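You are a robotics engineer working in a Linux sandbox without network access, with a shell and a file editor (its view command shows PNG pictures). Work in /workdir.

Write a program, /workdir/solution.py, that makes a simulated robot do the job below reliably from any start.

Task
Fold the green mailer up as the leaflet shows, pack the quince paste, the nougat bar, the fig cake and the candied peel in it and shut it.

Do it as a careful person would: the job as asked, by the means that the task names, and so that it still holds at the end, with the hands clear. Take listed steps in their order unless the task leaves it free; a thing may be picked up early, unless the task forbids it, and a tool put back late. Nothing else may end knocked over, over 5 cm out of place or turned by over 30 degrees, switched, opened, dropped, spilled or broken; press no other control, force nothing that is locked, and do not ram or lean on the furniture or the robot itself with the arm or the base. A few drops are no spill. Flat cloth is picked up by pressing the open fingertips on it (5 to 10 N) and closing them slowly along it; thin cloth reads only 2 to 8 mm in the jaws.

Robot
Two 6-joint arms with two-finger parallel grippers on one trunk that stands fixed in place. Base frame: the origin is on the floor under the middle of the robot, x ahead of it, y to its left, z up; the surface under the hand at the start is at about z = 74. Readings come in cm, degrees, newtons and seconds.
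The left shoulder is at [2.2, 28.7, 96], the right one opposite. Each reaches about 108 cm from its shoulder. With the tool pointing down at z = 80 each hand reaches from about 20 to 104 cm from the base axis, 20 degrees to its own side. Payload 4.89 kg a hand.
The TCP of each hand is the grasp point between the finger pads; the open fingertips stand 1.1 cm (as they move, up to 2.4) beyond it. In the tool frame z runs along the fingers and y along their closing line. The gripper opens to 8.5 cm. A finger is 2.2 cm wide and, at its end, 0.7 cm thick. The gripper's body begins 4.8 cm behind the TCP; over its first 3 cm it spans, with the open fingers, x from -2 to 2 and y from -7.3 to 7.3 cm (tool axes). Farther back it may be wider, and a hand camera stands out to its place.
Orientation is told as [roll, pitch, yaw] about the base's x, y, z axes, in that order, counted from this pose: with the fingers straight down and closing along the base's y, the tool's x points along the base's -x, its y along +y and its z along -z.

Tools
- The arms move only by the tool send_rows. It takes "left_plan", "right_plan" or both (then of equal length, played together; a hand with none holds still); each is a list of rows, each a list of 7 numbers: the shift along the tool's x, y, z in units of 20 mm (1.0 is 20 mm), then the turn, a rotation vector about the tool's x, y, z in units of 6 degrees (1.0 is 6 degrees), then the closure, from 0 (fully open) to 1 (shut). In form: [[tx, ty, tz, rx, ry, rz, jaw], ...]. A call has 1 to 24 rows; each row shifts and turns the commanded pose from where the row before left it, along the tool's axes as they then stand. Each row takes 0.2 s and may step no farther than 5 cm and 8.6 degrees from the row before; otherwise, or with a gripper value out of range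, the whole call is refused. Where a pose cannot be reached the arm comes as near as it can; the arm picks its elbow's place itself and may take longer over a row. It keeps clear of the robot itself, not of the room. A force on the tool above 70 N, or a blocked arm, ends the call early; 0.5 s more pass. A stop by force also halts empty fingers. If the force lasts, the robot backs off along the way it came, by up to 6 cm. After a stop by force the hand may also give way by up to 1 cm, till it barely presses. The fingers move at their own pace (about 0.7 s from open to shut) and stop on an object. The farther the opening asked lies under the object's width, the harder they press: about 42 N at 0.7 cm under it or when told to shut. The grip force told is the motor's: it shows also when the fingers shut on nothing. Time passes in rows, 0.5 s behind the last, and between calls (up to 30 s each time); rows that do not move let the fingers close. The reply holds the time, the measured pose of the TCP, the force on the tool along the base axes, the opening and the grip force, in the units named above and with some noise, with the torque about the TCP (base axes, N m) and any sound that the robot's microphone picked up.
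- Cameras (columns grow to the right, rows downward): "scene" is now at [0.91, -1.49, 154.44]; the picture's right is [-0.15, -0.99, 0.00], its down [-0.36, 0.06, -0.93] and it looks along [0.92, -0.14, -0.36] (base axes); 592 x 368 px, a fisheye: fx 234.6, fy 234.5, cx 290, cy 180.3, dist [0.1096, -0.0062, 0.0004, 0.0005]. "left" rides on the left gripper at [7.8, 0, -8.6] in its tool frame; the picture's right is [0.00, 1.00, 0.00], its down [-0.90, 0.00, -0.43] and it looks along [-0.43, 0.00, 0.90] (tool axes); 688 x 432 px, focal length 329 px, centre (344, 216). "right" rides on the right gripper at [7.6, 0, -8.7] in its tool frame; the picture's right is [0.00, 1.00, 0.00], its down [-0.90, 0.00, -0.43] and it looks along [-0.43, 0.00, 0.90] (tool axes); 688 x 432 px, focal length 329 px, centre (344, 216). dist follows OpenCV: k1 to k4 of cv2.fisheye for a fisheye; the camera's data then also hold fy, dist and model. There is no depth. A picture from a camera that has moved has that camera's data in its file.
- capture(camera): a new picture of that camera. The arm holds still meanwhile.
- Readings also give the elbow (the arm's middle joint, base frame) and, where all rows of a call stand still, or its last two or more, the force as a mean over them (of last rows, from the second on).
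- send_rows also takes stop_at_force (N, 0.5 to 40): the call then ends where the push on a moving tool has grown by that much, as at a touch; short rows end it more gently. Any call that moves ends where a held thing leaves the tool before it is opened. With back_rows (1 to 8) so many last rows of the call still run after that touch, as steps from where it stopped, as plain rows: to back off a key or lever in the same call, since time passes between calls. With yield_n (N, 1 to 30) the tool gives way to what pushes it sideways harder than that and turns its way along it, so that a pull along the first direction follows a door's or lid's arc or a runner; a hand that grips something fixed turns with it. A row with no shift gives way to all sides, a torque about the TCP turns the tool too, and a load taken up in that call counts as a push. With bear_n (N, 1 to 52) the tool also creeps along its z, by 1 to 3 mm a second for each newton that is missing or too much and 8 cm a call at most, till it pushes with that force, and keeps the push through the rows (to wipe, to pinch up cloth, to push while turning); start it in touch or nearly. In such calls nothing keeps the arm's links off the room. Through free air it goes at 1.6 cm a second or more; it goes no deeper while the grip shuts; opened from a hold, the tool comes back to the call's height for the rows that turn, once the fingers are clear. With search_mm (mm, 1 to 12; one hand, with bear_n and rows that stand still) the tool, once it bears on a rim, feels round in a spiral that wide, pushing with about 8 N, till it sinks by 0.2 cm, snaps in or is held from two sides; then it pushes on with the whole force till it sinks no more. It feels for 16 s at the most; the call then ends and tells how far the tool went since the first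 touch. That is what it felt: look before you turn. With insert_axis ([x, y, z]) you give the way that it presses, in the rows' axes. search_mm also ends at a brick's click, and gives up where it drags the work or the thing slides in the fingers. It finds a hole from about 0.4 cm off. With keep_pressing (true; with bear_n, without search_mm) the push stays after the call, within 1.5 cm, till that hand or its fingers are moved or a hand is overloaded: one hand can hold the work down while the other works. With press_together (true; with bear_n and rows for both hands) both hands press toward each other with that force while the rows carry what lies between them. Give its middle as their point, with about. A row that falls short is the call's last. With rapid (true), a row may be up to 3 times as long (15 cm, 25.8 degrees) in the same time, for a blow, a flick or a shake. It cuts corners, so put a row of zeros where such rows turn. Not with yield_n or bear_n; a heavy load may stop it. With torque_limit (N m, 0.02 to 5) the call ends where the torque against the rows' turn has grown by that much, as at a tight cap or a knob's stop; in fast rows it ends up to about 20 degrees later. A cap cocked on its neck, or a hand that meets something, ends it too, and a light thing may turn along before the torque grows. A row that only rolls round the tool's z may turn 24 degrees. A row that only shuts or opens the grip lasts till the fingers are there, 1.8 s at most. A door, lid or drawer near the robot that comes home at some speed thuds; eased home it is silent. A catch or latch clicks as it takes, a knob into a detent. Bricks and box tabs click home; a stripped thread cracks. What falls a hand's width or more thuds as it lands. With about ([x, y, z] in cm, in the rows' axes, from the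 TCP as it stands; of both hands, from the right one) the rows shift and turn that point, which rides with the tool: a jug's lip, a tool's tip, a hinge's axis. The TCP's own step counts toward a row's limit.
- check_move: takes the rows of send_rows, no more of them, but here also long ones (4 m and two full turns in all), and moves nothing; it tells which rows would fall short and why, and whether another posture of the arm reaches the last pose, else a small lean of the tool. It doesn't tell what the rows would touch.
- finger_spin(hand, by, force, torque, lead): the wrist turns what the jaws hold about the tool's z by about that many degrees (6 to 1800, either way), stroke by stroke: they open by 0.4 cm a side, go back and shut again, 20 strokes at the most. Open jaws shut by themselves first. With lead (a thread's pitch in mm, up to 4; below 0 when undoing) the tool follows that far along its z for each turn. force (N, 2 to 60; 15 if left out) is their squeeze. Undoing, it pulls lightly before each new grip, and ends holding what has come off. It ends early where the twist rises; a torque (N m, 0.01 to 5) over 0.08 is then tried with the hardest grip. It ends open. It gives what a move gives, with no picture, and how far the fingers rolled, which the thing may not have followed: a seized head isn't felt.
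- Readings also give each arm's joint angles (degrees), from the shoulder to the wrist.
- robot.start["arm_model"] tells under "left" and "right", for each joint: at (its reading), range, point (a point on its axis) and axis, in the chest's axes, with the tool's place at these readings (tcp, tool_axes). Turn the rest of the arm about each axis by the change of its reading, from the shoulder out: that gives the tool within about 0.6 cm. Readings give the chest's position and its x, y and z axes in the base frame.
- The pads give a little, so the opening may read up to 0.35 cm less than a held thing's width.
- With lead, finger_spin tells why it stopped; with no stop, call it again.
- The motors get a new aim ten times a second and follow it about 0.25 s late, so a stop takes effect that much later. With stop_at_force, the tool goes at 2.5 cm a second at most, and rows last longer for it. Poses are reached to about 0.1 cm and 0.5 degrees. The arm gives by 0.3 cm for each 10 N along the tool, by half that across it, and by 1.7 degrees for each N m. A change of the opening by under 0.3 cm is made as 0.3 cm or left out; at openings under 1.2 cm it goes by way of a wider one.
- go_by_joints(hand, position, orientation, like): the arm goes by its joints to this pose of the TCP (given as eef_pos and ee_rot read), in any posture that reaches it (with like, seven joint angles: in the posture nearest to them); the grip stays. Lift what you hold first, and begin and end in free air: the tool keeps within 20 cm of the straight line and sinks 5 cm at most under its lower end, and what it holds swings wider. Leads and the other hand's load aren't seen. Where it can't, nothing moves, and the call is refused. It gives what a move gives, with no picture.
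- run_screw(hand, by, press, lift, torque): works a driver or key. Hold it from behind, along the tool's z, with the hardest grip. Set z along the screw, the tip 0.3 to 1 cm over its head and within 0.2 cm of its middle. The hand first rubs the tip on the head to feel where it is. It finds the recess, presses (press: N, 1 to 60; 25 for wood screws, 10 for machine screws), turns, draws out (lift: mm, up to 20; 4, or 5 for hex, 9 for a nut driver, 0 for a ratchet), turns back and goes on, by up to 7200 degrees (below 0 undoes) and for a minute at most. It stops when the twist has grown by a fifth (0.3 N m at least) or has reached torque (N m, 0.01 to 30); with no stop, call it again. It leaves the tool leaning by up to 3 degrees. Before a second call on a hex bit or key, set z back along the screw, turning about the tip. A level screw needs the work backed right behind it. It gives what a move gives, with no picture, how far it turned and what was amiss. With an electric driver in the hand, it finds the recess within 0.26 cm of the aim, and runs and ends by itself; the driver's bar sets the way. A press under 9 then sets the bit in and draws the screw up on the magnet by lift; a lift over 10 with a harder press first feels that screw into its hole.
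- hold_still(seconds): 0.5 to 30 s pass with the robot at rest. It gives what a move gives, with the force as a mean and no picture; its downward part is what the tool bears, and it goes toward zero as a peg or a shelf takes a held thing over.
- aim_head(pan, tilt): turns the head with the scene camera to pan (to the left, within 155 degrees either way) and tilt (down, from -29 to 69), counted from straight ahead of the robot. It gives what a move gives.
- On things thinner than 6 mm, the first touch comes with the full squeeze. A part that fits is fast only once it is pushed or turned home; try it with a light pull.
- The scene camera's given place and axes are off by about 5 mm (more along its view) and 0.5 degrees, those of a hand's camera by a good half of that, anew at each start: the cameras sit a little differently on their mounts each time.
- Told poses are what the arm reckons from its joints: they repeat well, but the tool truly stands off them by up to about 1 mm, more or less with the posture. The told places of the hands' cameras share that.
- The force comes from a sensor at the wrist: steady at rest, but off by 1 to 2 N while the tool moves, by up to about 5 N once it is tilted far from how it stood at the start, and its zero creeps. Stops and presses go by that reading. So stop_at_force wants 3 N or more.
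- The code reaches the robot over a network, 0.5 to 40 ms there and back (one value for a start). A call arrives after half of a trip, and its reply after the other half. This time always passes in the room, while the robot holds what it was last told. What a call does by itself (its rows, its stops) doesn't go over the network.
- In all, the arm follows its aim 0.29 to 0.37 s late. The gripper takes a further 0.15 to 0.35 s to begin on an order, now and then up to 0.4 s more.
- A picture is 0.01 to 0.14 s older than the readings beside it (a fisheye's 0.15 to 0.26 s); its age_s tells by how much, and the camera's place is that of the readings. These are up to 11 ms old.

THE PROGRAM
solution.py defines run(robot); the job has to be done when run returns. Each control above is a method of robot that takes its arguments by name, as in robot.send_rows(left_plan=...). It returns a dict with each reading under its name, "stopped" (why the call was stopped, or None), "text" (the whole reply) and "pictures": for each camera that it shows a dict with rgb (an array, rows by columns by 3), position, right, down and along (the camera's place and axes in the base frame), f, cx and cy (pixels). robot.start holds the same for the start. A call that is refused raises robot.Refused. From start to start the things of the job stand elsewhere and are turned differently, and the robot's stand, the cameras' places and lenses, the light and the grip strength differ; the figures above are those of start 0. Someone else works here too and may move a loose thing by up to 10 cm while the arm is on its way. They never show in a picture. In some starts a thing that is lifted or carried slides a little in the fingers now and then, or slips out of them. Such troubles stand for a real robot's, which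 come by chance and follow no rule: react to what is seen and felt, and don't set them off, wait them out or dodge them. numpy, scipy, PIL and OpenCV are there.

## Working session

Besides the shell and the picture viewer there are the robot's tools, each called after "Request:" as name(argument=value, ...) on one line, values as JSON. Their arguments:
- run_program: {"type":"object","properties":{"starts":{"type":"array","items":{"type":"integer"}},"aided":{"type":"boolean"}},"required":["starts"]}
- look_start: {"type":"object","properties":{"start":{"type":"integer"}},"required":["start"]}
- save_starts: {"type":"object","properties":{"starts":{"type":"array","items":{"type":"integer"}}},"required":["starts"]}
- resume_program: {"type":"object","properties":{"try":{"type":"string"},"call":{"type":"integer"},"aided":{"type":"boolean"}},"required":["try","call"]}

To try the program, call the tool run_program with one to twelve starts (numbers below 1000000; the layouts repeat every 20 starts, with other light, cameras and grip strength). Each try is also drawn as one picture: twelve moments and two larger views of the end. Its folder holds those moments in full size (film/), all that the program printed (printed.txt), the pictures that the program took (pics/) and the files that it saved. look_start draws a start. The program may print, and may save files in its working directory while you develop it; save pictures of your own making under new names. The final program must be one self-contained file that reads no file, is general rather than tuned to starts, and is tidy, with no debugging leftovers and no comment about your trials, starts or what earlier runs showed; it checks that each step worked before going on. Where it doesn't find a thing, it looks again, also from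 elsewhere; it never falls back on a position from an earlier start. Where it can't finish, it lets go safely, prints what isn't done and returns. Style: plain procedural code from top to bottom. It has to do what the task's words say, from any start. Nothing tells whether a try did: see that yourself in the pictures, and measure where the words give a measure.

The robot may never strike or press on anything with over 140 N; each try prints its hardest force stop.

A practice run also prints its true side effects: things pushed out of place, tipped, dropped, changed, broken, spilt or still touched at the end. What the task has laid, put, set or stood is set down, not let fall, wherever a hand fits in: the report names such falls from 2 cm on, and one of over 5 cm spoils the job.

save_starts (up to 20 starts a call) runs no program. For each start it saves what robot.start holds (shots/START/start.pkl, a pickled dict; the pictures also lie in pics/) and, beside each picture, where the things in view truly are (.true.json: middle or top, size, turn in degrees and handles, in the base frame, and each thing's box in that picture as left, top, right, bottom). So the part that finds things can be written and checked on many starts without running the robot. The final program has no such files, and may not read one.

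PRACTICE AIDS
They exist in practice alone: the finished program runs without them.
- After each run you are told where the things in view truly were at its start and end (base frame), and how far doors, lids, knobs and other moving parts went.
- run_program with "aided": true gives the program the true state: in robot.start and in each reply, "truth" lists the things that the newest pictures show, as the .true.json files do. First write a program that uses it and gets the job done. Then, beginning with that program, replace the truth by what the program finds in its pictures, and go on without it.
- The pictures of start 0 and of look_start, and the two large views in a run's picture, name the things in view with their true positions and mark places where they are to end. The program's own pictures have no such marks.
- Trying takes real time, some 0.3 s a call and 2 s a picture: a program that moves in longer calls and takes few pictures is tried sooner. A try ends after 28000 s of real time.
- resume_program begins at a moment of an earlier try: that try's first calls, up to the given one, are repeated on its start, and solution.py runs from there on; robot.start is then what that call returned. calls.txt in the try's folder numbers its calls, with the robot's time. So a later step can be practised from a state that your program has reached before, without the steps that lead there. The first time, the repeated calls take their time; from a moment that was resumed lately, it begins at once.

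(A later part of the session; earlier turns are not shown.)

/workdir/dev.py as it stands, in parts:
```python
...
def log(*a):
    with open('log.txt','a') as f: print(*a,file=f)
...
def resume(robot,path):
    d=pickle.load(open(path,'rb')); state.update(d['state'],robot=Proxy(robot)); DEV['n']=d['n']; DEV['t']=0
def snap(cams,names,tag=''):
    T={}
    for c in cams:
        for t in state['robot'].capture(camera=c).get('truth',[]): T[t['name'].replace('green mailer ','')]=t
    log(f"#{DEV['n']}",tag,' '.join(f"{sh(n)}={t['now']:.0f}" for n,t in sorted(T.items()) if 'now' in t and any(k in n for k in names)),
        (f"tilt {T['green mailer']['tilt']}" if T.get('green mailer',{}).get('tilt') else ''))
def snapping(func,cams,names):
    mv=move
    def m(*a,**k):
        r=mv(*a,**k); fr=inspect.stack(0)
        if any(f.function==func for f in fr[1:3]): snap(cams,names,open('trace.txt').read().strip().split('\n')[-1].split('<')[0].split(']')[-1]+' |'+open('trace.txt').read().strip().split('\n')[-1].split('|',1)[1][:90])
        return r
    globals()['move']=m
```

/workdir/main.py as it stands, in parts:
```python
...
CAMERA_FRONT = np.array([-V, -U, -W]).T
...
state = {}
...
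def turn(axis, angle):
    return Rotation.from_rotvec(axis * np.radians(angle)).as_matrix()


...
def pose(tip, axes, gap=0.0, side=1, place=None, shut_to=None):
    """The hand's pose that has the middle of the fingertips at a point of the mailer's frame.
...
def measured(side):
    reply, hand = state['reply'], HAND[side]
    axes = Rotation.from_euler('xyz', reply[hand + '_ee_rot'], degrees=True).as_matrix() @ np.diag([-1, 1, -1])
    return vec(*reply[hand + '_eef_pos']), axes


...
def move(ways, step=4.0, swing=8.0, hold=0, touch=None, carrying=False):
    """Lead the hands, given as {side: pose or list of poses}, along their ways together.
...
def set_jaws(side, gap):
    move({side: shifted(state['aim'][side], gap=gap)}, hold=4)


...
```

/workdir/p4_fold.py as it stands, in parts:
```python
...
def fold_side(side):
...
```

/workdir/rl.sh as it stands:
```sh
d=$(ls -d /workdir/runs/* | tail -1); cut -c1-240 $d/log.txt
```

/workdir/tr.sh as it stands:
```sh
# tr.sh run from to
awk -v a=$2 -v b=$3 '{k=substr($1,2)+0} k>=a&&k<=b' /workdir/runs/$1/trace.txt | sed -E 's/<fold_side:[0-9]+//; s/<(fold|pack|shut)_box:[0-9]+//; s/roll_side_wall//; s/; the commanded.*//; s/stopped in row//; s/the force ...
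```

```bash
cd /workdir; cat p7_run.py; cat dev.py
```

```text
# ---------------------------------------------------------------- the job

def back_off():
    """Set down a carton that is still held, let go, and draw both hands back and up."""
    for side in HAND:
        if holding(side) and finger_gap(side) > 2.5:
            position = state['aim'][side][0]
            move({side: shifted(state['aim'][side], W * (TABLE + 2 - position[2]))}, step=0.7, touch=5)
    move({side: shifted(state['aim'][side], gap=min(OPEN, finger_gap(side) + 1.5)) for side in HAND}, hold=4)
    move({side: shifted(state['aim'][side], back=7 * (state['aim'][side][0][2] < TABLE + 26)) for side in HAND}, step=1.5)
    move({side: shifted(state['aim'][side], W * max(0, TABLE + 26 - state['aim'][side][0][2])) for side in HAND}, step=3)


def attempt(action, *arguments):
    try:
        action(*arguments)
    except (Trouble, state['robot'].Refused) as trouble:
        print('Backing off:', trouble)
        back_off()


def fold(creases, action, *arguments, along=()):
    """Carry out a fold, and again while a crease stands amiss.

    creases tells the least, the usual and the greatest angle of each; along tells where other creases usually end up.
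    """
    for _ in range(3):
        attempt(action, *arguments)
        look(dict(along, **{name: usual for name, (_, usual, _) in creases.items()}))
        amiss = [name for name, (least, _, most) in creases.items() if not least < state['folds'][name] < most]
        if not amiss:
            return
    raise Trouble('not folded as it should be: ' + ', '.join(amiss))


def make_room():
    calibrate()
    locate_sweets(SWEETS)
    for first, second in (('quince paste', 'candied peel'), ('nougat bar', 'fig cake')):
        side = 1 if state['sweets'][first][1] < state['sweets'][second][1] else -1
        state['side'].update({first: side, second: -side})
    for _ in range(4):
        for name in sorted(SWEETS, key=lambda name: abs(state['sweets'][name][1])):
            if not well_placed(name):
                attempt(set_aside, name)
        locate_sweets(SWEETS)
        if all(map(well_placed, SWEETS)):
            return
    raise Trouble('the cartons could not be moved out of the way')


def fold_box():
    place_blank()
    fold({'front wall': (76, 86, 120)}, fold_front_wall, along={'floor': 0, 'back wall': 33})
    fold({'back wall': (84, 92, 120)}, fold_back_wall, along={'floor': 0, 'left back ear': -25, 'right back ear': -25})
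    attempt(slide_box, vec(max(state['edge'] + 10, 55), 0, -90))
    look({})
    fold({'lid': (-45, -20, -8)}, lean_lid_back)
    for side, hand in HAND.items():
        fold({hand + ' front ear': (70, 88, 120), hand + ' back ear': (70, 88, 120)}, fold_ears, side)
    for side, hand in reversed(HAND.items()):
        clicks = state['clicks']
        for _ in range(2):
            if state['clicks'] == clicks:
                fold({hand + ' outer wall': (82, 90, 100)}, fold_side, side)


def in_box(place):
    u, v, _ = (vec(*place[:2], TABLE) - to_base((0, 0, 0))) @ turn(W, state['place'][2])
    return abs(u) < 8 and abs(v) < 5


def pack_box():
    for name in ROWS:
        for _ in range(3):
            attempt(pack, name)
            state['sweets'].pop(name)
            state['sweets'].update(find_sweets(look({}), 2.05))
            if name not in state['sweets']:
                locate_sweets([name])
            if in_box(state['sweets'][name]):
                break
        else:
            raise Trouble(f'the {name} is not in the mailer')


def shut_box():
    for side, hand in HAND.items():
        fold({hand + ' wing': (74, 90, 130)}, fold_wing, side, along={'lid': 0})
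    fold({'tuck flap': (54, 72, 120)}, fold_tuck, along={'lid': -14})
    fold({'lid': (85, 90, 180)}, shut_lid, along={'tuck flap': 90})


def run(robot):
    state.update(robot=robot, reply=robot.start, clicks=0, folds=dict(FLAT), sweets={}, side={},
                 mount={side: np.zeros(6) for side in HAND})
    state['aim'] = {side: (*measured(side), OPEN) for side in HAND}
    steps = {'make room': make_room, 'fold the mailer': fold_box, 'pack it': pack_box, 'shut it': shut_box}
    try:
        for name in list(steps):
            steps[name]()
            del steps[name]
        print('The mailer is folded, packed and shut.')
    except (Trouble, robot.Refused) as trouble:
        print(f'Not done: {", ".join(steps)} ({trouble}).')
        try:
            back_off()
        except (Trouble, robot.Refused) as trouble:
            print('The hands could not be drawn clear:', trouble)
import os,pickle,inspect,time,traceback,copy
exec(compile(open('/workdir/main.py').read(),'main.py','exec'))
np.set_printoptions(precision=2,suppress=True,linewidth=200)
DEV=dict(n=0,truth={},prev={},k=0)
def log(*a):
    with open('log.txt','a') as f: print(*a,file=f)
def trace(*a):
    with open('trace.txt','a') as f: print(*a,file=f)
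def fm(v,n=1): return ' '.join(f'{x:.{n}f}' for x in v)
def sh(n): return ''.join(w[0] for w in n.split()).upper() if n!='lid' else n
def where():
    return '<'.join(f'{f.function}:{f.lineno}' for f in inspect.stack(0) if f.filename=='main.py' and f.function not in('move','wait','attempt','run','fold'))[:70]
class Proxy:
    def __init__(s,r): s.r=r; s.start=r.start; s.Refused=r.Refused
    def __getattr__(s,name):
        def f(*a,**k):
            r=getattr(s.r,name)(*a,**k); DEV['n']+=1
            for t in r.get('truth',[]) if name=='capture' else []: DEV['truth'][t['name'].replace('green mailer ','')]=dict(t,n=DEV['n'])
            if name!='capture':
                ex=[l for l in r['text'].split('\n') if l and not l.startswith(('clock','left_','right_','chest','head pan','left joints','right joints','stops so far'))]
                o=f"#{DEV['n']} [{r['clock']:.0f}] {where()}"
                pl=state.get('place'); pl=(0,0,-90) if pl is None else pl; B=turn(W,pl[2])
                for h in('left','right'):
                    R=Rotation.from_euler('xyz',r[h+'_ee_rot'],degrees=True).as_matrix()@np.diag([-1,1,-1]); g=r[h+'_finger_gap']
                    p=(vec(*r[h+'_eef_pos'])+R[:,2]*tip_length(g)-vec(pl[0],pl[1],74))@B
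                    o+=f" |{h[0]} {fm(p)} F {fm(vec(*r[h+'_contact_force'])@B,0)} g{g:.2f}/{r[h+'_finger_force']:.0f}"
                trace(o,*ex)
                if ex and not(k.get('stop_at_force') and not r['stopped'] and 'heard' not in r['text']): log('  !!',f"#{DEV['n']}",where(),' / '.join(ex)[:170])
                DEV['t']=r['clock']
            return r
        return f
def keep(tag,**k):
    pickle.dump(dict(state={a:b for a,b in state.items() if a!='robot'},truth=DEV['truth'],n=DEV['n'],**k),open(f"s{DEV['n']:04d}_{tag}.pkl",'wb'))
def slim(P): return [{k:v for k,v in p.items() if k not in('smooth','green','free','telling')} for p in P]
def cmp_place():
    m=DEV['truth'].get('green mailer')
    if not m or state.get('place') is None: return f"place {fm(state['place'])}" if state.get('place') is not None else ''
    return f"place {fm(state['place'])} err {fm(state['place'][:2]-m['centre'][:2],2)} {wrap(state['place'][2]-m['yaw']):.1f}"+(f" TILT {m['tilt']}" if m['tilt'] else '')
_look=look
def look(expected,*a,**k):
    before=copy.deepcopy({x:state[x] for x in('place','folds')}); P=None
    try: P=_look(expected,*a,**k); return P
    finally:
        P=P or DEV['pics']; state['robot'].capture(camera='scene')
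        o=f"#{DEV['n']} [{DEV['t']:.0f}] look {cmp_place()} ag {agreement(P,state['place'],state['folds']):.2f} clicks {state['clicks']}"
        for n,a in state['folds'].items():
            t=DEV['truth'].get(n.replace('wing','lid wing'),{}).get('now',a)
            if n in expected or abs(t-DEV['prev'].get(n,(0,0))[1])>3 or abs(a-DEV['prev'].get(n,(0,0))[0])>3: o+=f' {sh(n)}={a:.0f}/{t:.0f}'; DEV['prev'][n]=a,t
        log(o); keep('look',before=before,expected=expected,pics=slim(P))
_tp=take_pictures
def take_pictures(p):
    DEV['pics']=P=_tp(p); return P
_fs=find_sweets
def find_sweets(P,*a):
    f=_fs(P,*a); T=DEV['truth']
    log(f"#{DEV['n']} sweets",' '.join(f"{n[0]}:{fm(v,0)}"+(f"({fm(v[:2]-T[n]['centre'][:2])} {wrap(v[2]-T[n]['yaw'],180):.0f})" if n in T else '') for n,v in f.items()))
    return f
def watch(names):
    for n in names:
        if n not in globals(): continue
        def w(*a,_f=globals()[n],_n=n,**k):
            keep(_n)
            try: return _f(*a,**k)
            except Trouble as e: log('TROUBLE',_n,e); raise
            finally:
                if _n in('calibrate',): log(f"#{DEV['n']}",_n,cmp_place(),'edge',state.get('edge'),state['mount'])
                if _n in('place_blank',): log(f"#{DEV['n']} [{DEV['t']:.0f}]",_n,cmp_place())
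                if _n in('slide_blank',): log(f"#{DEV['n']}",_n,fm(state['place']))
                if _n in('set_aside','pack'): log(f"#{DEV['n']}",_n,a[0])
        globals()[n]=w
watch('calibrate make_room set_aside place_blank slide_blank start_back_crease fold_front_wall fold_back_wall slide_box lean_lid_back fold_ears fold_side pack fold_wing fold_tuck shut_lid'.split())
_run=run
def run(robot):
    try: _run(Proxy(robot))
    except Exception: log(traceback.format_exc()[-600:])
def resume(robot,path):
    d=pickle.load(open(path,'rb')); state.update(d['state'],robot=Proxy(robot)); DEV['n']=d['n']; DEV['t']=0
def snap(cams,names,tag=''):
    T={}
    for c in cams:
        for t in state['robot'].capture(camera=c).get('truth',[]): T[t['name'].replace('green mailer ','')]=t
    log(f"#{DEV['n']}",tag,' '.join(f"{sh(n)}={t['now']:.0f}" for n,t in sorted(T.items()) if 'now' in t and any(k in n for k in names)),
        (f"tilt {T['green mailer']['tilt']}" if T.get('green mailer',{}).get('tilt') else ''))
def snapping(func,cams,names):
    mv=move
    def m(*a,**k):
        r=mv(*a,**k); fr=inspect.stack(0)
        if any(f.function==func for f in fr[1:3]): snap(cams,names,open('trace.txt').read().strip().split('\n')[-1].split('<')[0].split(']')[-1]+' |'+open('trace.txt').read().strip().split('\n')[-1].split('|',1)[1][:90])
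        return r
    globals()['move']=m
```

```bash
cd /workdir; ls runs | grep ^060; for s in 220 234 ; do ls runs/060_start$s/*fold_side.pkl; done; a=$(ls runs/060_start234/*fold_side.pkl | head -1 | sed -E 's/.*s0*([0-9]+)_fold.*/\1/'); sh tr.sh 060_start234 $((a+11)) $((a+40)); a=$(ls runs/060_start220/*fold_side.pkl | head -1 | sed -E 's/.*s0*([0-9]+)_fold.*/\1/'); sh tr.sh 060_start220 $((a+11)) $((a+30))
```

```text
060_start220
060_start222
060_start224
060_start227
060_start228
060_start231
060_start233
060_start234
060_start236
060_start237
060_start238
060_start239
runs/060_start220/s0182_fold_side.pkl
runs/060_start220/s0218_fold_side.pkl
runs/060_start234/s0159_fold_side.pkl
runs/060_start234/s0202_fold_side.pkl
#170 [360] :810 |l -11.0 0.0 7.6 F -3 -1 -1 g5.47/0 |r 3.7 -5.8 2.7 F 1 1 -0 g0.27/28
#171 [361] :811 |l -8.0 0.0 4.7 F -4 -1 2 g5.51/1 |r 3.7 -5.9 2.7 F 2 -1 1 g0.27/28
#172 [363] :813 |l -8.1 0.0 4.0 F -2 -1 2 g4.62/1 |r 3.6 -5.8 2.7 F 1 2 -1 g0.27/28
#173 [365] :813 |l -8.4 0.1 3.5 F -1 -1 2 g3.47/1 |r 3.6 -5.8 2.7 F 1 2 -1 g0.27/28
#174 [367] :814 |l -8.3 0.0 1.3 F 1 -1 1 g3.57/1 |r 3.6 -5.8 2.7 F -1 2 -1 g0.27/28
#175 [369] :817 |l -8.6 0.1 1.5 F 1 -1 0 g2.89/1 |r 3.6 -5.8 2.7 F -1 2 -1 g0.27/28
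#176 [370] :817 |l -8.9 0.1 1.9 F 2 -0 -2 g2.28/1 |r 3.6 -5.9 2.7 F -1 1 0 g0.27/28
#177 [372] :817 |l -9.1 0.1 2.3 F 1 -0 -1 g1.84/1 |r 3.6 -5.9 2.7 F -1 1 0 g0.27/28
#178 [374] :817 |l -9.3 0.1 2.6 F 3 -0 -4 g1.29/3 |r 3.6 -5.8 2.8 F -2 1 1 g0.31/28
#179 [376] :821 |l -9.5 0.0 2.8 F 3 -1 -6 g0.92/17 |r 3.5 -5.8 2.8 F -2 2 2 g0.31/28
#180 [380] :822 |l -9.4 0.3 1.1 F 2 1 18 g0.92/16 |r 3.6 -5.8 2.7 F -3 2 -0 g0.27/28
#181 [383] set_jaws:190<:823 |l -9.4 0.2 1.1 F -0 0 -0 g2.04/0 |r 3.6 -5.8 2.7 F 1 1 -1 g0.27/29
#182 [385] :824 |l -9.0 0.0 3.0 F -1 -0 -1 g2.04/0 |r 3.6 -5.9 2.7 F 1 1 -0 g0.27/28
#183 [387] :821 |l -9.4 0.1 3.0 F 2 -1 -0 g0.95/7 |r 3.6 -5.8 2.7 F -2 2 -0 g0.27/28
#184 [391] :822 |l -9.4 0.1 0.5 F 1 -0 7 g0.92/6 |r 3.6 -5.8 2.7 F 0 1 -1 g0.27/28
#185 [394] set_jaws:190<:823 |l -9.4 0.1 0.5 F -1 -1 -0 g2.01/0 |r 3.6 -5.8 2.7 F 1 1 -1 g0.27/28
#186 [396] :824 |l -9.1 0.1 3.0 F -0 0 -1 g2.01/0 |r 3.6 -5.8 2.7 F 1 1 -1 g0.27/28
#187 [398] :821 |l -9.5 0.1 3.0 F 2 -1 -1 g0.95/20 |r 3.5 -5.8 2.7 F -2 2 -1 g0.27/28
#188 [402] :822 |l -9.4 0.3 1.1 F 1 -0 20 g0.92/17 |r 3.5 -5.8 2.7 F -2 2 -1 g0.27/28 heard: click, click
#189 [404] set_jaws:190<:823 |l -9.4 0.3 1.1 F -0 0 -0 g2.04/0 |r 3.6 -5.8 2.7 F 1 1 -0 g0.27/28
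#190 [406] :824 |l -9.1 0.0 3.0 F -1 -0 -1 g2.04/0 |r 3.6 -5.8 2.7 F 1 1 -0 g0.27/28
#191 [408] :827 |l -9.1 0.1 8.0 F -1 -0 -1 g2.04/0 |r 3.6 -5.8 2.7 F 1 1 -1 g0.27/28
#192 [409] :829 |l -9.5 0.0 6.9 F -1 -0 0 g0.00/26 |r 3.6 -5.8 2.7 F 1 1 -1 g0.27/28
#193 [412] :830 |l -9.3 0.1 6.2 F -0 -5 27 g0.00/23 |r 3.6 -5.8 2.7 F 0 3 -1 g0.27/28
#194 [413] :831 |l -9.5 0.1 7.9 F -1 -0 -1 g0.00/26 |r 3.6 -5.9 2.7 F 1 1 -1 g0.27/28
#195 [415] :834 |l -25.0 -3.0 19.0 F -1 -1 -1 g0.00/26 |r 3.6 -5.8 2.7 F 1 1 -1 g0.27/28
#196 [417] set_jaws:190<let_go:744 |l -25.1 -3.0 19.0 F -1 -0 -1 g0.00/27 |r 3.6 -5.8 2.8 F 1 1 -1 g3.40/0
#197 [419] let_go:745 |l -25.1 -3.0 19.0 F -1 -0 -1 g0.00/27 |r 8.1 -5.9 13.9 F 1 1 -1 g3.40/0
#198 [423] take_pictures:429<look:471 |l -14.9 5.9 27.0 F -1 -2 -1 g8.53/0 |r 14.1 -7.8 26.9 F 0 1 -1 g8.53/0
#193 [401] :810 |l -11.0 0.0 7.5 F -4 2 0 g5.58/0 |r 3.7 -5.7 2.7 F 1 0 1 g0.27/25
#194 [403] :811 |l -8.0 0.1 4.7 F -3 3 4 g5.62/0 |r 3.7 -5.7 2.7 F 1 1 -1 g0.31/24
#195 [404] :813 |l -8.1 0.1 4.0 F -1 1 3 g4.64/0 |r 3.7 -5.7 2.7 F -1 1 -1 g0.27/25
#196 [406] :813 |l -8.4 0.1 3.3 F 0 1 2 g3.47/1 |r 3.6 -5.7 2.7 F -2 1 -0 g0.27/25
#197 [408] :814 |l -8.2 0.1 1.2 F 1 -0 0 g3.51/1 |r 3.6 -5.7 2.7 F -2 1 1 g0.27/25
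#198 [410] :817 |l -8.6 0.2 1.3 F -0 -0 -2 g2.65/1 |r 3.7 -5.7 2.7 F -0 1 2 g0.27/25
#199 [412] :817 |l -8.8 0.1 1.8 F 1 -0 -4 g2.42/4 |r 3.6 -5.7 2.8 F -2 1 3 g0.27/25
#200 [413] :817 |l -9.0 0.1 2.1 F 1 0 -5 g1.99/6 |r 3.6 -5.7 2.9 F -2 0 4 g0.27/25
#201 [416] :817 |l -9.3 0.1 2.6 F 1 -0 -2 g1.33/1 |r 3.7 -5.7 2.8 F -1 1 2 g0.27/24  5 (left hand): LEFT
#202 [416] :817 |l -9.4 0.1 2.7 F -3 1 -2 g1.36/2 |r 3.5 -5.6 2.8 F 2 -1 2 g0.27/24
#203 [418] :821 |l -9.6 0.0 2.8 F -3 2 -2 g0.97/18 |r 3.5 -5.7 2.9 F 2 -0 4 g0.27/25
#204 [422] :822 |l -9.5 0.2 1.2 F -3 -2 19 g0.97/16 |r 3.6 -5.7 2.7 F 2 -0 -2 g0.31/26 heard: click, click
#205 [426] set_jaws:190<:823 |l -9.6 0.2 1.3 F 0 -1 -1 g1.95/0 |r 3.5 -5.7 2.8 F -1 1 0 g0.27/25
#206 [427] :824 |l -9.0 -0.0 2.9 F -2 1 -2 g1.99/1 |r 3.5 -5.7 2.8 F 1 0 2 g0.27/24
#207 [429] :827 |l -9.0 -0.0 8.0 F 0 0 -1 g1.95/0 |r 3.5 -5.7 2.8 F -1 1 1 g0.27/25
#208 [430] :829 |l -9.4 0.1 7.0 F 0 0 -0 g0.00/24 |r 3.5 -5.7 2.8 F -1 1 1 g0.27/25
#209 [433] :830 |l -9.4 0.1 6.2 F -2 -4 23 g0.00/20 |r 3.5 -5.7 2.7 F -1 2 -4 g0.27/25
#210 [434] :831 |l -9.4 0.0 7.9 F 0 0 -1 g0.00/24 |r 3.5 -5.6 2.8 F -1 1 0 g0.27/26
#211 [436] :834 |l -25.0 -3.0 19.0 F -1 1 1 g0.00/24 |r 3.5 -5.6 2.8 F -1 1 0 g0.27/25
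#212 [438] set_jaws:190<let_go:744 |l -25.0 -3.0 19.0 F -0 1 1 g0.00/24 |r 3.5 -5.6 2.9 F -1 1 1 g3.39/0
```

```bash
cd /workdir; cat > solution.py <<'E'
exec(compile(open('/workdir/dev.py').read(),'dev.py','exec'))
def run(robot):
    resume(robot,'/workdir/runs/060_start222/s0166_fold_side.pkl')
    snapping('roll_side_wall',['right','scene'],['left outer','left wall','left inner','left front ear','left back ear','front wall','back wall'])
    try: fold_side(-1)
    except Trouble as e: log(e)
E
tail -30 runs/060_start222/printed.txt | cut -c1-200; grep -n "166\|167" runs/060_start222/calls.txt | head
```

```text
Not done: fold the mailer, pack it, shut it (not folded as it should be: left outer wall).
90:90 166.8 s send_rows
166:166 346.5 s capture
167:167 348.4 s send_rows
```

Request:
resume_program(try="060_start222", call=166, aided=true)

```text
start 222: the program ran to its end; ended at 412 s after 70 calls; force stops 0; side effects: none; picture: runs/061_start222/film.png
truly, at the start (base frame, cm): green mailer middle [66.0, -10.1, 74.1], turned -91.0 degrees; quince paste middle [71.8, 21.7, 74.9], turned 14.0 degrees; green mailer inside top [66.4, -10.1, 74.3], turned -91.0 degrees; nougat bar middle [87.4, 9.5, 74.8], turned -157.0 degrees; fig cake middle [55.8, -45.0, 74.9], turned -163.0 degrees; candied peel middle [66.6, -39.1, 74.8], turned -16.0 degrees; green mailer right front ear middle [57.4, -21.9, 74.1], turned to -0.0 degrees (shut 90.0, open 0.0); green mailer left inner wall middle [66.3, 9.1, 74.1], turned to 0.0 degrees (shut 90.0, open 0.0); green mailer right inner wall middle [65.7, -29.2, 74.1], turned to 0.0 degrees (shut 90.0, open 0.0); green mailer left wall top middle [66.3, 5.9, 74.1], turned to 0.0 degrees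 (shut 90.0, open 0.0); green mailer right wall top middle [65.8, -26.1, 74.1], turned to 0.0 degrees (shut 90.0, open 0.0); green mailer left front ear middle [57.8, 2.0, 74.1], turned to -0.0 degrees (shut 90.0, open 0.0); green mailer right outer wall middle [65.8, -22.8, 74.1], turned to -0.0 degrees (shut 90.0, open 0.0); green mailer left outer wall middle [66.2, 2.7, 74.1], turned to -0.0 degrees (shut 90.0, open 0.0); green mailer front wall middle [57.5, -10.0, 74.1], turned to 0.0 degrees (shut 90.0, open 0.0); green mailer left back ear middle [74.6, 1.8, 74.1], turned to 0.0 degrees (shut 90.0, open 0.0)
truly, at the end (base frame, cm): green mailer middle [57.8, 0.3, 74.1], turned -90.0 degrees; quince paste middle [66.1, 38.5, 74.9], turned 14.0 degrees; green mailer inside top [58.2, 0.3, 74.3], turned -90.0 degrees; nougat bar middle [78.3, 37.9, 74.8], turned -157.0 degrees; fig cake middle [55.8, -45.0, 74.9], turned -163.0 degrees; candied peel middle [66.6, -39.1, 74.8], turned -16.0 degrees; green mailer right front ear middle [54.7, -9.3, 76.9], turned to 85.5 degrees (shut 90.0, open 0.0); green mailer right lid wing middle [65.8, -10.5, 85.1], turned to 0.0 degrees (shut 90.0, open 0.0); green mailer right back ear middle [61.1, -9.4, 77.0], turned to 83.4 degrees (shut 90.0, open 0.0); green mailer front wall middle [52.2, 0.3, 77.0], turned to 89.8 degrees (shut 90.0, open 0.0); green mailer lid middle [65.7, 0.3, 85.0], turned to -20.3 degrees (shut 90.0, open 0.0); green mailer right outer wall middle [57.8, -12.4, 74.2], turned to 0.7 degrees (shut 90.0, open 0.0); green mailer right wall top middle [57.8, -15.6, 74.2], turned to 1.1 degrees (shut 90.0, open 0.0); green mailer tuck flap middle [68.8, 0.3, 92.5], turned to -0.2 degrees (shut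 90.0, open 0.0); green mailer back wall middle [63.6, 0.3, 77.1], turned to 88.2 degrees (shut 90.0, open 0.0); green mailer right inner wall middle [57.8, -18.8, 74.3], turned to 0.4 degrees (shut 90.0, open 0.0)
truly, parts that move: green mailer right front ear turns from 90 (shut) to 0 (open) degrees: -0 at the start, -17.3 to 145.9 on the way, 85.5 at the end; green mailer left inner wall turns from 90 (shut) to 0 (open) degrees: 0 at the start, 0 to 110.1 on the way, 86.5 at the end; green mailer right inner wall turns from 90 (shut) to 0 (open) degrees: 0 at the start, 0 to 0.4 on the way, 0.4 at the end; green mailer left wall top turns from 90 (shut) to 0 (open) degrees: 0 at the start, -0.7 to 93.9 on the way, 92.8 at the end; green mailer right wall top turns from 90 (shut) to 0 (open) degrees: 0 at the start, 0 to 1.5 on the way, 1.1 at the end; green mailer left front ear turns from 90 (shut) to 0 (open) degrees: -0 at the start, -17.3 to 149 on the way, 89.5 at the end; green mailer right outer wall turns from 90 (shut) to 0 (open) degrees: -0 at the start, -0 to 11.4 on the way, 0.7 at the end; green mailer left outer wall turns from 90 (shut) to 0 (open) degrees: -0 at the start, -0 to 90.4 on the way, 89.5 at the end
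```

```bash
cd /workdir; sh rl.sh | cut -c1-200; ls runs/061_start222/pics | tail -60 | grep png | tr '\n' ' '
```

```text
#178  roll_side_wall:809 |l -22.0 0.0 4.5 F 1 -2 -1 g5.47/0 |r 3.6 -5.7 2.7 F 0 0 -0 g0.27/17 BW=80 FW=90 LBE=86 LFE=88 LIW=1 LOW=40 LWT=1 
#181  roll_side_wall:810 |l -11.0 0.1 7.5 F -2 -2 -1 g5.44/0 |r 3.7 -5.7 2.7 F 2 0 -0 g0.27/17 BW=80 FW=90 LBE=90 LFE=90 LIW=8 LOW=90 LWT=10 
#184  roll_side_wall:811 |l -8.0 0.1 4.7 F -0 -2 1 g5.51/0 |r 3.7 -5.7 2.7 F 2 0 -2 g0.31/17 BW=81 FW=90 LBE=91 LFE=90 LIW=30 LOW=90 LWT=55 
#187  roll_side_wall:813 |l -8.2 0.0 3.9 F 2 -2 1 g4.69/1 |r 3.6 -5.7 2.7 F 0 1 -2 g0.27/17 BW=82 FW=90 LBE=92 LFE=90 LIW=38 LOW=90 LWT=72 
#190  roll_side_wall:813 |l -8.4 -0.0 3.3 F 1 -0 1 g3.54/1 |r 3.6 -5.7 2.7 F -0 0 -1 g0.27/18 BW=83 FW=90 LBE=90 LFE=89 LIW=54 LOW=89 LWT=81 
#193  roll_side_wall:814 |l -8.4 -0.0 1.1 F -1 0 2 g3.26/1 |r 3.7 -5.7 2.7 F 1 1 -1 g0.27/17 BW=84 FW=90 LBE=92 LFE=90 LIW=66 LOW=90 LWT=88 
  !! #194 roll_side_wall:817<fold_side:843 stopped in row 5 (left hand): the held thing left the tool; the commanded pose is now the measured one
#197  roll_side_wall:817 |l -8.7 0.0 1.5 F -2 0 0 g2.75/3 |r 3.6 -5.7 2.7 F 3 -0 -0 g0.31/17 BW=84 FW=90 LBE=91 LFE=90 LIW=69 LOW=90 LWT=90 
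#200  roll_side_wall:817 |l -8.9 0.0 1.9 F -3 1 -1 g2.31/2 |r 3.6 -5.7 2.8 F 3 0 -0 g0.31/17 BW=84 FW=89 LBE=90 LFE=90 LIW=76 LOW=90 LWT=86 tilt 1
#203  roll_side_wall:817 |l -9.1 0.0 2.3 F -3 2 -3 g2.07/7 |r 3.5 -5.7 2.9 F 4 -1 1 g0.31/18 BW=84 FW=90 LBE=89 LFE=89 LIW=80 LOW=89 LWT=86 tilt 1
#206  roll_side_wall:817 |l -9.4 0.1 2.6 F -2 0 -2 g1.63/8 |r 3.5 -5.7 2.9 F 2 0 1 g0.31/17 BW=84 FW=91 LBE=89 LFE=90 LIW=95 LOW=89 LWT=75 tilt 2
#209  roll_side_wall:821 |l -9.6 -0.0 2.8 F -3 0 -3 g0.95/13 |r 3.6 -5.7 2.9 F 4 -0 3 g0.27/18 BW=84 FW=91 LBE=90 LFE=90 LIW=110 LOW=90 LWT=70 tilt 3
  !! #210 roll_side_wall:822<fold_side:843 heard: click, click
#212  roll_side_wall:822 |l -9.5 0.1 0.9 F -4 0 16 g0.95/13 |r 3.6 -5.7 2.7 F 3 1 -2 g0.31/18 heard: click, click BW=87 FW=90 LBE=90 LFE=90 LIW=101 LOW=90 LWT=80 
#215  set_jaws:190 |l -9.6 0.1 1.0 F 1 1 0 g1.97/0 |r 3.5 -5.7 2.8 F -0 0 -1 g0.27/17 BW=88 FW=90 LBE=90 LFE=90 LIW=100 LOW=90 LWT=80 
#218  roll_side_wall:824 |l -9.1 0.0 2.9 F -2 1 -2 g2.04/2 |r 3.5 -5.6 2.9 F 3 -0 0 g0.27/17 BW=88 FW=90 LBE=90 LFE=90 LIW=100 LOW=90 LWT=80 tilt 1
#221  roll_side_wall:827 |l -9.0 -0.0 7.9 F 1 0 -0 g1.97/0 |r 3.5 -5.7 2.9 F 0 1 1 g0.27/17 FW=90 LBE=90 LFE=90 LIW=99 LOW=90 LWT=80 tilt 2
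#224  roll_side_wall:829 |l -9.4 0.0 6.9 F 1 0 1 g0.00/12 |r 3.5 -5.7 2.8 F -0 -0 0 g0.27/17 BW=88 FW=90 LBE=90 LFE=90 LIW=99 LOW=90 LWT=80 tilt 2
#227  roll_side_wall:830 |l -9.4 0.1 6.1 F 0 -4 24 g0.00/12 |r 3.5 -5.7 2.7 F -0 2 -4 g0.27/17 BW=88 FW=90 LBE=90 LFE=90 LIW=86 LOW=90 LWT=94 tilt 1
  !! #228 roll_side_wall:831<fold_side:843 stopped in row 2 (left hand): the held thing left the tool; the commanded pose is now the measured one
#231  roll_side_wall:831 |l -9.4 0.0 8.0 F 1 1 -0 g0.00/18 |r 3.5 -5.7 2.8 F -0 1 -1 g0.27/17 FW=90 LBE=90 LFE=90 LIW=86 LOW=90 LWT=93 
#234  roll_side_wall:834 |l -25.0 -3.0 19.0 F 0 -0 -1 g0.00/18 |r 3.5 -5.7 2.8 F -0 0 -1 g0.27/17 BW=88 FW=90 LFE=90 LIW=86 LOW=90 LWT=93 
225_right.png 226_scene.png 228_right.png 229_scene.png 232_right.png 233_scene.png 235_right.png 236_scene.png 238_right.png 239_scene.png 241_right.png 242_scene.png 244_right.png 245_scene.png 247_right.png 248_scene.png 250_right.png 251_scene.png 253_right.png 254_scene.png 256_right.png 257_scene.png 259_right.png 260_scene.png 262_right.png 263_scene.png 266_right.png 267_scene.png 269_right.png 270_scene.png 
```

```bash
cd /workdir; cat > solution.py <<'E'
exec(compile(open('/workdir/dev.py').read(),'dev.py','exec'))
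def run(robot):
    resume(robot,'/workdir/runs/060_start222/s0166_fold_side.pkl')
    try: fold_side(-1)
    except Trouble as e: log(e)
    snap(['right','scene'],['left outer','left wall','left inner','left front ear','left back ear','front wall','back wall'])
E
sh tr.sh 060_start222 222 250 | cut -c1-110
```

```text
#222 [464] :813 |l -8.4 0.0 3.3 F -1 0 -0 g3.54/1 |r 3.6 -5.8 2.8 F 1 -0 -0 g0.27/17
#223 [467] :814 |l -8.3 -0.0 1.3 F -2 0 -0 g3.47/2 |r 3.6 -5.8 2.8 F 3 -0 -1 g0.31/17
#224 [469] :817 |l -8.7 0.1 1.4 F -2 1 -2 g2.79/2 |r 3.6 -5.8 2.9 F 3 -1 0 g0.31/17
#225 [470] :817 |l -9.0 0.1 1.7 F -0 1 -1 g2.28/2 |r 3.6 -5.7 2.9 F 1 0 -1 g0.31/17  4 (left hand): LEFT
#226 [472] :817 |l -8.9 0.0 1.8 F -3 1 -2 g2.31/2 |r 3.6 -5.7 2.9 F 3 -0 1 g0.31/17
#227 [474] :817 |l -9.1 0.0 2.3 F -0 1 -0 g1.90/1 |r 3.6 -5.7 2.9 F 2 0 0 g0.27/17  5 (left hand): LEFT
#228 [475] :817 |l -9.1 0.1 2.3 F -2 1 0 g1.90/2 |r 3.6 -5.7 2.9 F 4 -1 2 g0.27/17
#229 [477] :817 |l -9.4 0.0 2.6 F -2 1 -2 g1.19/3 |r 3.6 -5.7 2.9 F 5 -1 3 g0.31/17
#230 [478] :821 |l -9.6 -0.0 2.8 F -4 3 -4 g0.95/15 |r 3.6 -5.7 3.0 F 4 -2 3 g0.27/17
#231 [483] :822 |l -9.6 0.1 0.9 F -4 1 19 g0.92/15 |r 3.6 -5.8 2.8 F 4 -0 -0 g0.27/18
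#232 [486] set_jaws:190<:823 |l -9.6 0.1 1.0 F 2 0 1 g2.07/1 |r 3.4 -5.7 2.8 F -1 0 1 g0.27/17
#233 [489] :824 |l -9.0 -0.0 2.9 F -3 1 1 g2.01/3 |r 3.6 -5.7 2.8 F 2 0 0 g0.27/17
#234 [491] :821 |l -9.5 -0.0 2.9 F -3 1 0 g0.92/15 |r 3.6 -5.7 2.8 F 4 -0 0 g0.31/18
#235 [495] :822 |l -9.5 0.1 0.7 F -4 1 12 g0.92/9 |r 3.6 -5.8 2.8 F 4 -0 -0 g0.27/17
#236 [498] set_jaws:190<:823 |l -9.6 0.0 0.7 F 2 0 0 g2.01/1 |r 3.5 -5.7 2.8 F -1 0 -0 g0.27/17
#237 [500] :824 |l -9.0 0.1 2.8 F -2 0 -3 g2.07/2 |r 3.5 -5.7 2.9 F 3 0 2 g0.31/17
#238 [502] :821 |l -9.6 -0.0 2.8 F -2 1 -0 g0.92/12 |r 3.6 -5.7 2.9 F 3 -1 2 g0.27/17
#239 [506] :822 |l -9.5 0.1 0.7 F -4 0 14 g0.95/12 |r 3.6 -5.7 2.8 F 3 1 0 g0.31/17
#240 [509] set_jaws:190<:823 |l -9.6 0.1 0.7 F 2 -0 0 g2.01/1 |r 3.5 -5.7 2.8 F -1 -0 0 g0.27/17
#241 [511] :824 |l -9.1 -0.0 2.8 F -1 0 -3 g2.07/2 |r 3.5 -5.7 2.9 F 2 -0 3 g0.27/18
#242 [512] :827 |l -9.0 0.0 7.8 F 1 0 -0 g1.97/0 |r 3.5 -5.7 2.9 F 0 2 2 g0.31/17
#243 [514] :829 |l -9.4 -0.0 6.8 F 0 1 1 g0.00/18 |r 3.5 -5.8 2.8 F -0 -0 1 g0.31/17
#244 [517] :830 |l -9.2 -0.0 6.3 F 3 -6 34 g0.00/12 |r 3.5 -5.8 2.7 F -0 2 -0 g0.31/17
#245 [518] :831 |l -9.4 0.0 7.9 F 1 -0 -1 g0.00/18 |r 3.5 -5.7 2.8 F -0 1 -1 g0.27/17
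#246 [520] :829 |l -9.4 -3.0 6.9 F 1 0 -0 g0.00/18 |r 3.5 -5.7 2.8 F -0 1 -1 g0.27/17
#247 [523] :830 |l -9.1 -3.0 6.3 F 3 -7 32 g0.00/11 |r 3.5 -5.7 2.7 F -1 2 -1 g0.27/17
#248 [524] :831 |l -9.4 -2.9 8.0 F 1 0 -0 g0.00/18 |r 3.5 -5.7 2.8 F 0 0 -0 g0.27/17
#249 [526] :834 |l -25.0 -3.0 19.1 F 1 -0 -1 g0.00/18 |r 3.5 -5.7 2.8 F -0 1 -0 g0.27/17
#250 [528] set_jaws:190<let_go:744 |l -25.0 -3.0 19.1 F 1 -0 -1 g0.00/18 |r 3.5 -5.7 2.9 F -0 0 -0 g3.40/0
```

Request:
resume_program(try="060_start222", call=166, aided=true)

```text
start 222: the program ran to its end; ended at 413 s after 34 calls; force stops 0; side effects: none; picture: runs/062_start222/film.png
truly, at the start (base frame, cm): green mailer middle [66.0, -10.1, 74.1], turned -91.0 degrees; quince paste middle [71.8, 21.7, 74.9], turned 14.0 degrees; green mailer inside top [66.4, -10.1, 74.3], turned -91.0 degrees; nougat bar middle [87.4, 9.5, 74.8], turned -157.0 degrees; fig cake middle [55.8, -45.0, 74.9], turned -163.0 degrees; candied peel middle [66.6, -39.1, 74.8], turned -16.0 degrees; green mailer right front ear middle [57.4, -21.9, 74.1], turned to -0.0 degrees (shut 90.0, open 0.0); green mailer left inner wall middle [66.3, 9.1, 74.1], turned to 0.0 degrees (shut 90.0, open 0.0); green mailer right inner wall middle [65.7, -29.2, 74.1], turned to 0.0 degrees (shut 90.0, open 0.0); green mailer left wall top middle [66.3, 5.9, 74.1], turned to 0.0 degrees (shut 90.0, open 0.0); green mailer right wall top middle [65.8, -26.1, 74.1], turned to 0.0 degrees (shut 90.0, open 0.0); green mailer left front ear middle [57.8, 2.0, 74.1], turned to -0.0 degrees (shut 90.0, open 0.0); green mailer right outer wall middle [65.8, -22.8, 74.1], turned to -0.0 degrees (shut 90.0, open 0.0); green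 mailer left outer wall middle [66.2, 2.7, 74.1], turned to -0.0 degrees (shut 90.0, open 0.0); green mailer front wall middle [57.5, -10.0, 74.1], turned to 0.0 degrees (shut 90.0, open 0.0); green mailer left back ear middle [74.6, 1.8, 74.1], turned to 0.0 degrees (shut 90.0, open 0.0)
truly, at the end (base frame, cm): green mailer middle [57.8, 0.4, 74.1], turned -90.0 degrees; quince paste middle [66.1, 38.5, 74.9], turned 14.0 degrees; green mailer inside top [58.2, 0.4, 74.3], turned -90.0 degrees; fig cake middle [55.8, -45.0, 74.9], turned -163.0 degrees; candied peel middle [66.6, -39.1, 74.8], turned -16.0 degrees; green mailer right front ear middle [54.6, -9.3, 76.9], turned to 85.5 degrees (shut 90.0, open 0.0); green mailer right lid wing middle [65.7, -10.5, 85.1], turned to 0.0 degrees (shut 90.0, open 0.0); green mailer right back ear middle [61.1, -9.4, 77.0], turned to 83.4 degrees (shut 90.0, open 0.0); green mailer front wall middle [52.2, 0.4, 77.0], turned to 89.9 degrees (shut 90.0, open 0.0); green mailer lid middle [65.7, 0.3, 85.0], turned to -20.2 degrees (shut 90.0, open 0.0); green mailer right outer wall middle [57.8, -12.4, 74.2], turned to 0.7 degrees (shut 90.0, open 0.0); green mailer right wall top middle [57.8, -15.6, 74.2], turned to 1.1 degrees (shut 90.0, open 0.0); green mailer tuck flap middle [68.7, 0.3, 92.5], turned to -0.2 degrees (shut 90.0, open 0.0); green mailer back wall middle [63.6, 0.3, 77.1], turned to 88.2 degrees (shut 90.0, open 0.0); green mailer right inner wall middle [57.8, -18.8, 74.3], turned to 0.3 degrees (shut 90.0, open 0.0); green mailer left lid wing middle [65.8, 11.2, 85.1], turned to 0.1 degrees (shut 90.0, open 0.0)
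truly, parts that move: green mailer right front ear turns from 90 (shut) to 0 (open) degrees: -0 at the start, -0 to 85.6 on the way, 85.5 at the end; green mailer left inner wall turns from 90 (shut) to 0 (open) degrees: 0 at the start, 0 to 111 on the way, 88.2 at the end; green mailer right inner wall turns from 90 (shut) to 0 (open) degrees: 0 at the start, 0 to 0.3 on the way, 0.3 at the end; green mailer left wall top turns from 90 (shut) to 0 (open) degrees: 0 at the start, -0.6 to 92.3 on the way, 91.1 at the end; green mailer right wall top turns from 90 (shut) to 0 (open) degrees: 0 at the start, 0 to 1.3 on the way, 1.1 at the end; green mailer left front ear turns from 90 (shut) to 0 (open) degrees: -0 at the start, -0 to 90 on the way, 89.5 at the end; green mailer right outer wall turns from 90 (shut) to 0 (open) degrees: -0 at the start, -0 to 11.3 on the way, 0.7 at the end; green mailer left outer wall turns from 90 (shut) to 0 (open) degrees: -0 at the start, -0 to 90.4 on the way, 89.5 at the end
```

```bash
cd /workdir; cat > solution.py <<'E'
exec(compile(open('/workdir/dev.py').read(),'dev.py','exec'))
def run(robot):
    resume(robot,'/workdir/runs/060_start222/s0166_fold_side.pkl')
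    snap(['right','scene','left'],['left outer','left wall','left inner','left front ear','left back ear','front wall','back wall'])
E

```

```text
(no output)
```

Request:
resume_program(try="060_start222", call=181, aided=true)

```text
start 222: the program ran to its end; ended at 380 s after 3 calls; force stops 0; side effects: gift box front is still touched; gift box left side is still touched; gift box left inner is still touched; picture: runs/063_start222/film.png
truly, at the start (base frame, cm): green mailer middle [66.0, -10.1, 74.1], turned -91.0 degrees; quince paste middle [71.8, 21.7, 74.9], turned 14.0 degrees; green mailer inside top [66.4, -10.1, 74.3], turned -91.0 degrees; nougat bar middle [87.4, 9.5, 74.8], turned -157.0 degrees; fig cake middle [55.8, -45.0, 74.9], turned -163.0 degrees; candied peel middle [66.6, -39.1, 74.8], turned -16.0 degrees; green mailer right front ear middle [57.4, -21.9, 74.1], turned to -0.0 degrees (shut 90.0, open 0.0); green mailer left inner wall middle [66.3, 9.1, 74.1], turned to 0.0 degrees (shut 90.0, open 0.0); green mailer right inner wall middle [65.7, -29.2, 74.1], turned to 0.0 degrees (shut 90.0, open 0.0); green mailer left wall top middle [66.3, 5.9, 74.1], turned to 0.0 degrees (shut 90.0, open 0.0); green mailer right wall top middle [65.8, -26.1, 74.1], turned to 0.0 degrees (shut 90.0, open 0.0); green mailer left front ear middle [57.8, 2.0, 74.1], turned to -0.0 degrees (shut 90.0, open 0.0); green mailer right outer wall middle [65.8, -22.8, 74.1], turned to -0.0 degrees (shut 90.0, open 0.0); green mailer left outer wall middle [66.2, 2.7, 74.1], turned to -0.0 degrees (shut 90.0, open 0.0); green mailer front wall middle [57.5, -10.0, 74.1], turned to 0.0 degrees (shut 90.0, open 0.0);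 green mailer left back ear middle [74.6, 1.8, 74.1], turned to 0.0 degrees (shut 90.0, open 0.0)
truly, at the end (base frame, cm): green mailer middle [57.9, 0.2, 74.2], turned -90.0 degrees; quince paste middle [66.1, 38.5, 74.9], turned 14.0 degrees; green mailer inside top [58.3, 0.2, 74.3], turned -90.0 degrees; fig cake middle [55.8, -45.0, 74.9], turned -163.0 degrees; green mailer left inner wall middle [57.9, 8.2, 77.6], turned to 79.3 degrees (shut 90.0, open 0.0); green mailer left outer wall middle [57.9, 10.1, 77.1], turned to 89.4 degrees (shut 90.0, open 0.0); green mailer left wall top middle [57.9, 9.7, 80.1], turned to 75.3 degrees (shut 90.0, open 0.0); green mailer left front ear middle [54.8, 9.7, 76.9], turned to 89.5 degrees (shut 90.0, open 0.0); green mailer front wall middle [52.2, 0.2, 77.1], turned to 89.8 degrees (shut 90.0, open 0.0); green mailer right front ear middle [54.6, -9.5, 77.0], turned to 85.5 degrees (shut 90.0, open 0.0); green mailer back wall middle [63.9, 0.2, 77.0], turned to 83.0 degrees (shut 90.0, open 0.0); green mailer right back ear middle [61.3, -9.6, 77.2], turned to 83.5 degrees (shut 90.0, open 0.0); green mailer right outer wall middle [57.8, -12.5, 74.2], turned to 0.7 degrees (shut 90.0, open 0.0); green mailer lid middle [66.8, 0.2, 84.8], turned to -20.3 degrees (shut 90.0, open 0.0); green mailer right inner wall middle [57.8, -19.0, 74.4], turned to 0.3 degrees (shut 90.0, open 0.0); green mailer right lid wing middle [66.7, -10.7, 84.9], turned to 0.0 degrees (shut 90.0, open 0.0)
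truly, parts that move: green mailer right front ear turns from 90 (shut) to 0 (open) degrees: -0 at the start, -0 to 85.6 on the way, 85.5 at the end; green mailer left inner wall turns from 90 (shut) to 0 (open) degrees: 0 at the start, 0 to 79.4 on the way, 79.3 at the end; green mailer right inner wall turns from 90 (shut) to 0 (open) degrees: 0 at the start, 0 to 0.3 on the way, 0.3 at the end; green mailer left wall top turns from 90 (shut) to 0 (open) degrees: 0 at the start, -0.6 to 75.3 on the way, 75.3 at the end; green mailer right wall top turns from 90 (shut) to 0 (open) degrees: 0 at the start, 0 to 1.2 on the way, 1.1 at the end; green mailer left front ear turns from 90 (shut) to 0 (open) degrees: -0 at the start, -0 to 90.1 on the way, 89.5 at the end; green mailer right outer wall turns from 90 (shut) to 0 (open) degrees: -0 at the start, -0 to 11.5 on the way, 0.7 at the end; green mailer left outer wall turns from 90 (shut) to 0 (open) degrees: -0 at the start, -0 to 90.4 on the way, 89.4 at the end
```

```bash
cd /workdir; ls runs/063_start222/pics runs/063_start222/film; sh rl.sh; cat m2.py
```

```text
runs/063_start222/film:
00_346s.png
01_346s.png
02_365s.png
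03_365s.png
04_365s.png
05_365s.png
06_379s.png
07_379s.png
08_379s.png
09_379s.png
10_380s.png
11_380s.png

runs/063_start222/pics:
220_right.json
220_right.png
221_scene.json
221_scene.png
222_left.json
222_left.png
#169  BW=83 FW=90 LBE=89 LFE=90 LIW=79 LOW=89 LWT=75 
import sys
from PIL import Image,ImageDraw
fs=sys.argv[2:]; cols=int(sys.argv[1])
M=Image.new('RGB',(688*cols,432*((len(fs)+cols-1)//cols)))
for i,f in enumerate(fs):
    im=Image.open(f).convert('RGB').rotate(180); ImageDraw.Draw(im).text((4,4),f,fill='yellow'); M.paste(im,((i%cols)*688,(i//cols)*432))
M.save('pics/a.png')
```

```bash
cd /workdir; python3 m2.py 2 runs/063_start222/pics/220_right.png runs/063_start222/pics/222_left.png runs/063_start222/film/11_380s.png runs/061_start222/pics/228_right.png
```

```text
(no output)
```

View /workdir/pics/a.png

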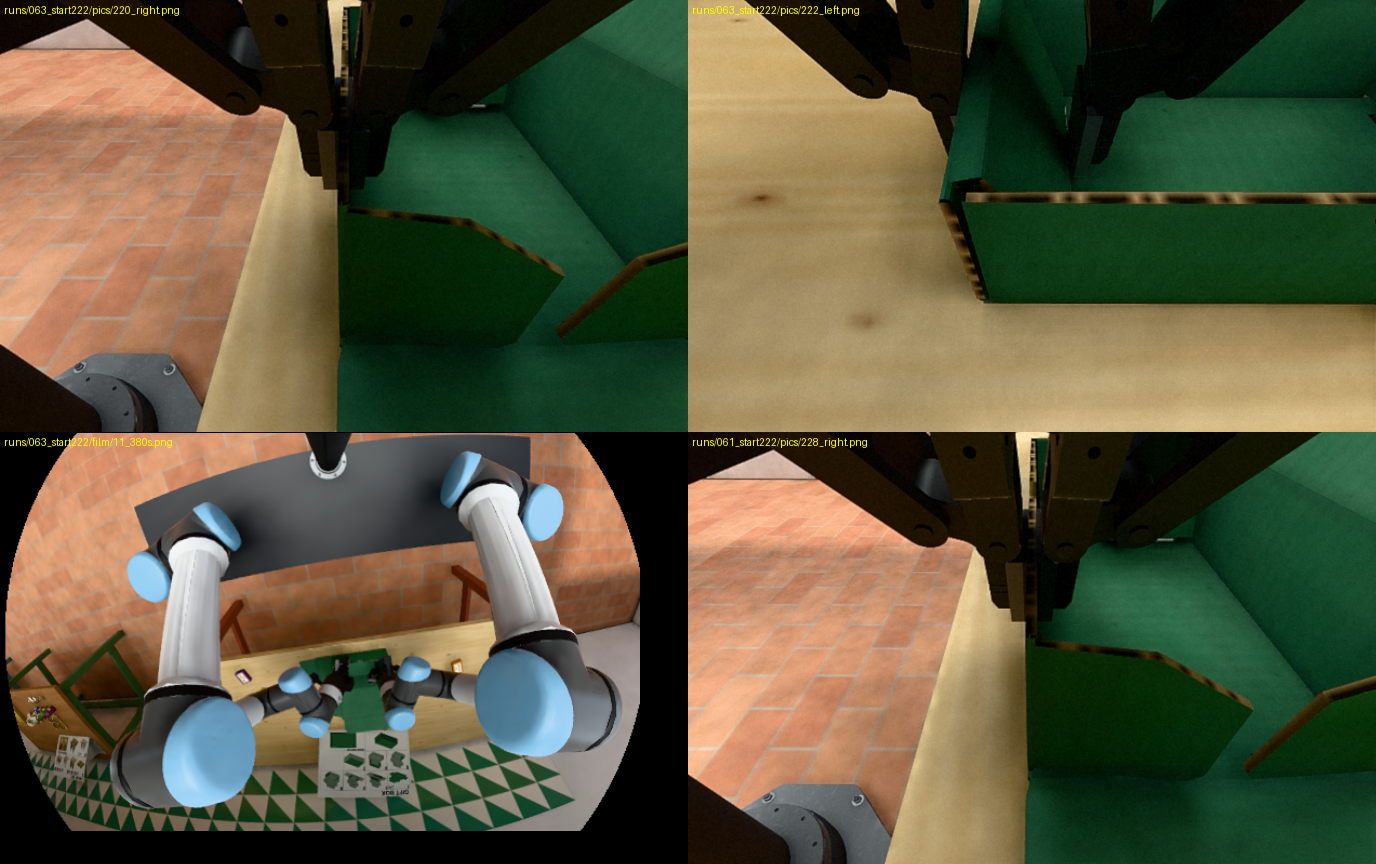

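```bash
cd /workdir; cat > solution.py <<'E'
exec(compile(open('/workdir/dev.py').read(),'dev.py','exec'))
def run(robot):
    resume(robot,'/workdir/runs/060_start222/s0166_fold_side.pkl')
    side=-1
    state['aim']={-1:(*measured(-1),1.3),1:(*measured(1),0)}
    state['reply']=robot.start
    state['aim']={-1:(*measured(-1),1.3),1:(*measured(1),0)}
    N=['left outer','left wall','left inner','back wall']
    def S(t): snap(['right','scene','left'],N,t+' '+open('trace.txt').read().strip().split('\n')[-1].split('|',1)[1][:90])
    def palm(w,pitch,gap,v=2.5): return pose((9.48,v,w),turn(U,pitch)@CAMERA_FRONT,gap,side)
    move({side:palm(3,5,1.3,0)},hold=1); S('a')
    move({side:palm(3,35,1.3)},step=0.7,swing=5,hold=1); S('b')
    move({side:palm(3,35,0.65)},hold=4); S('c')
    for w in (2.3,1.9,1.5,1.2,0.9,0.6):
        t=move({side:palm(w,35,0.65)},step=0.2,hold=2,touch=30); S(str(w))
        if t or state['reply']['left_contact_force'][2]>28: break
    set_jaws(side,2); S('open')
    move({side:palm(4,35,2)},step=0.5); S('up')
E

```

```text
(no output)
```

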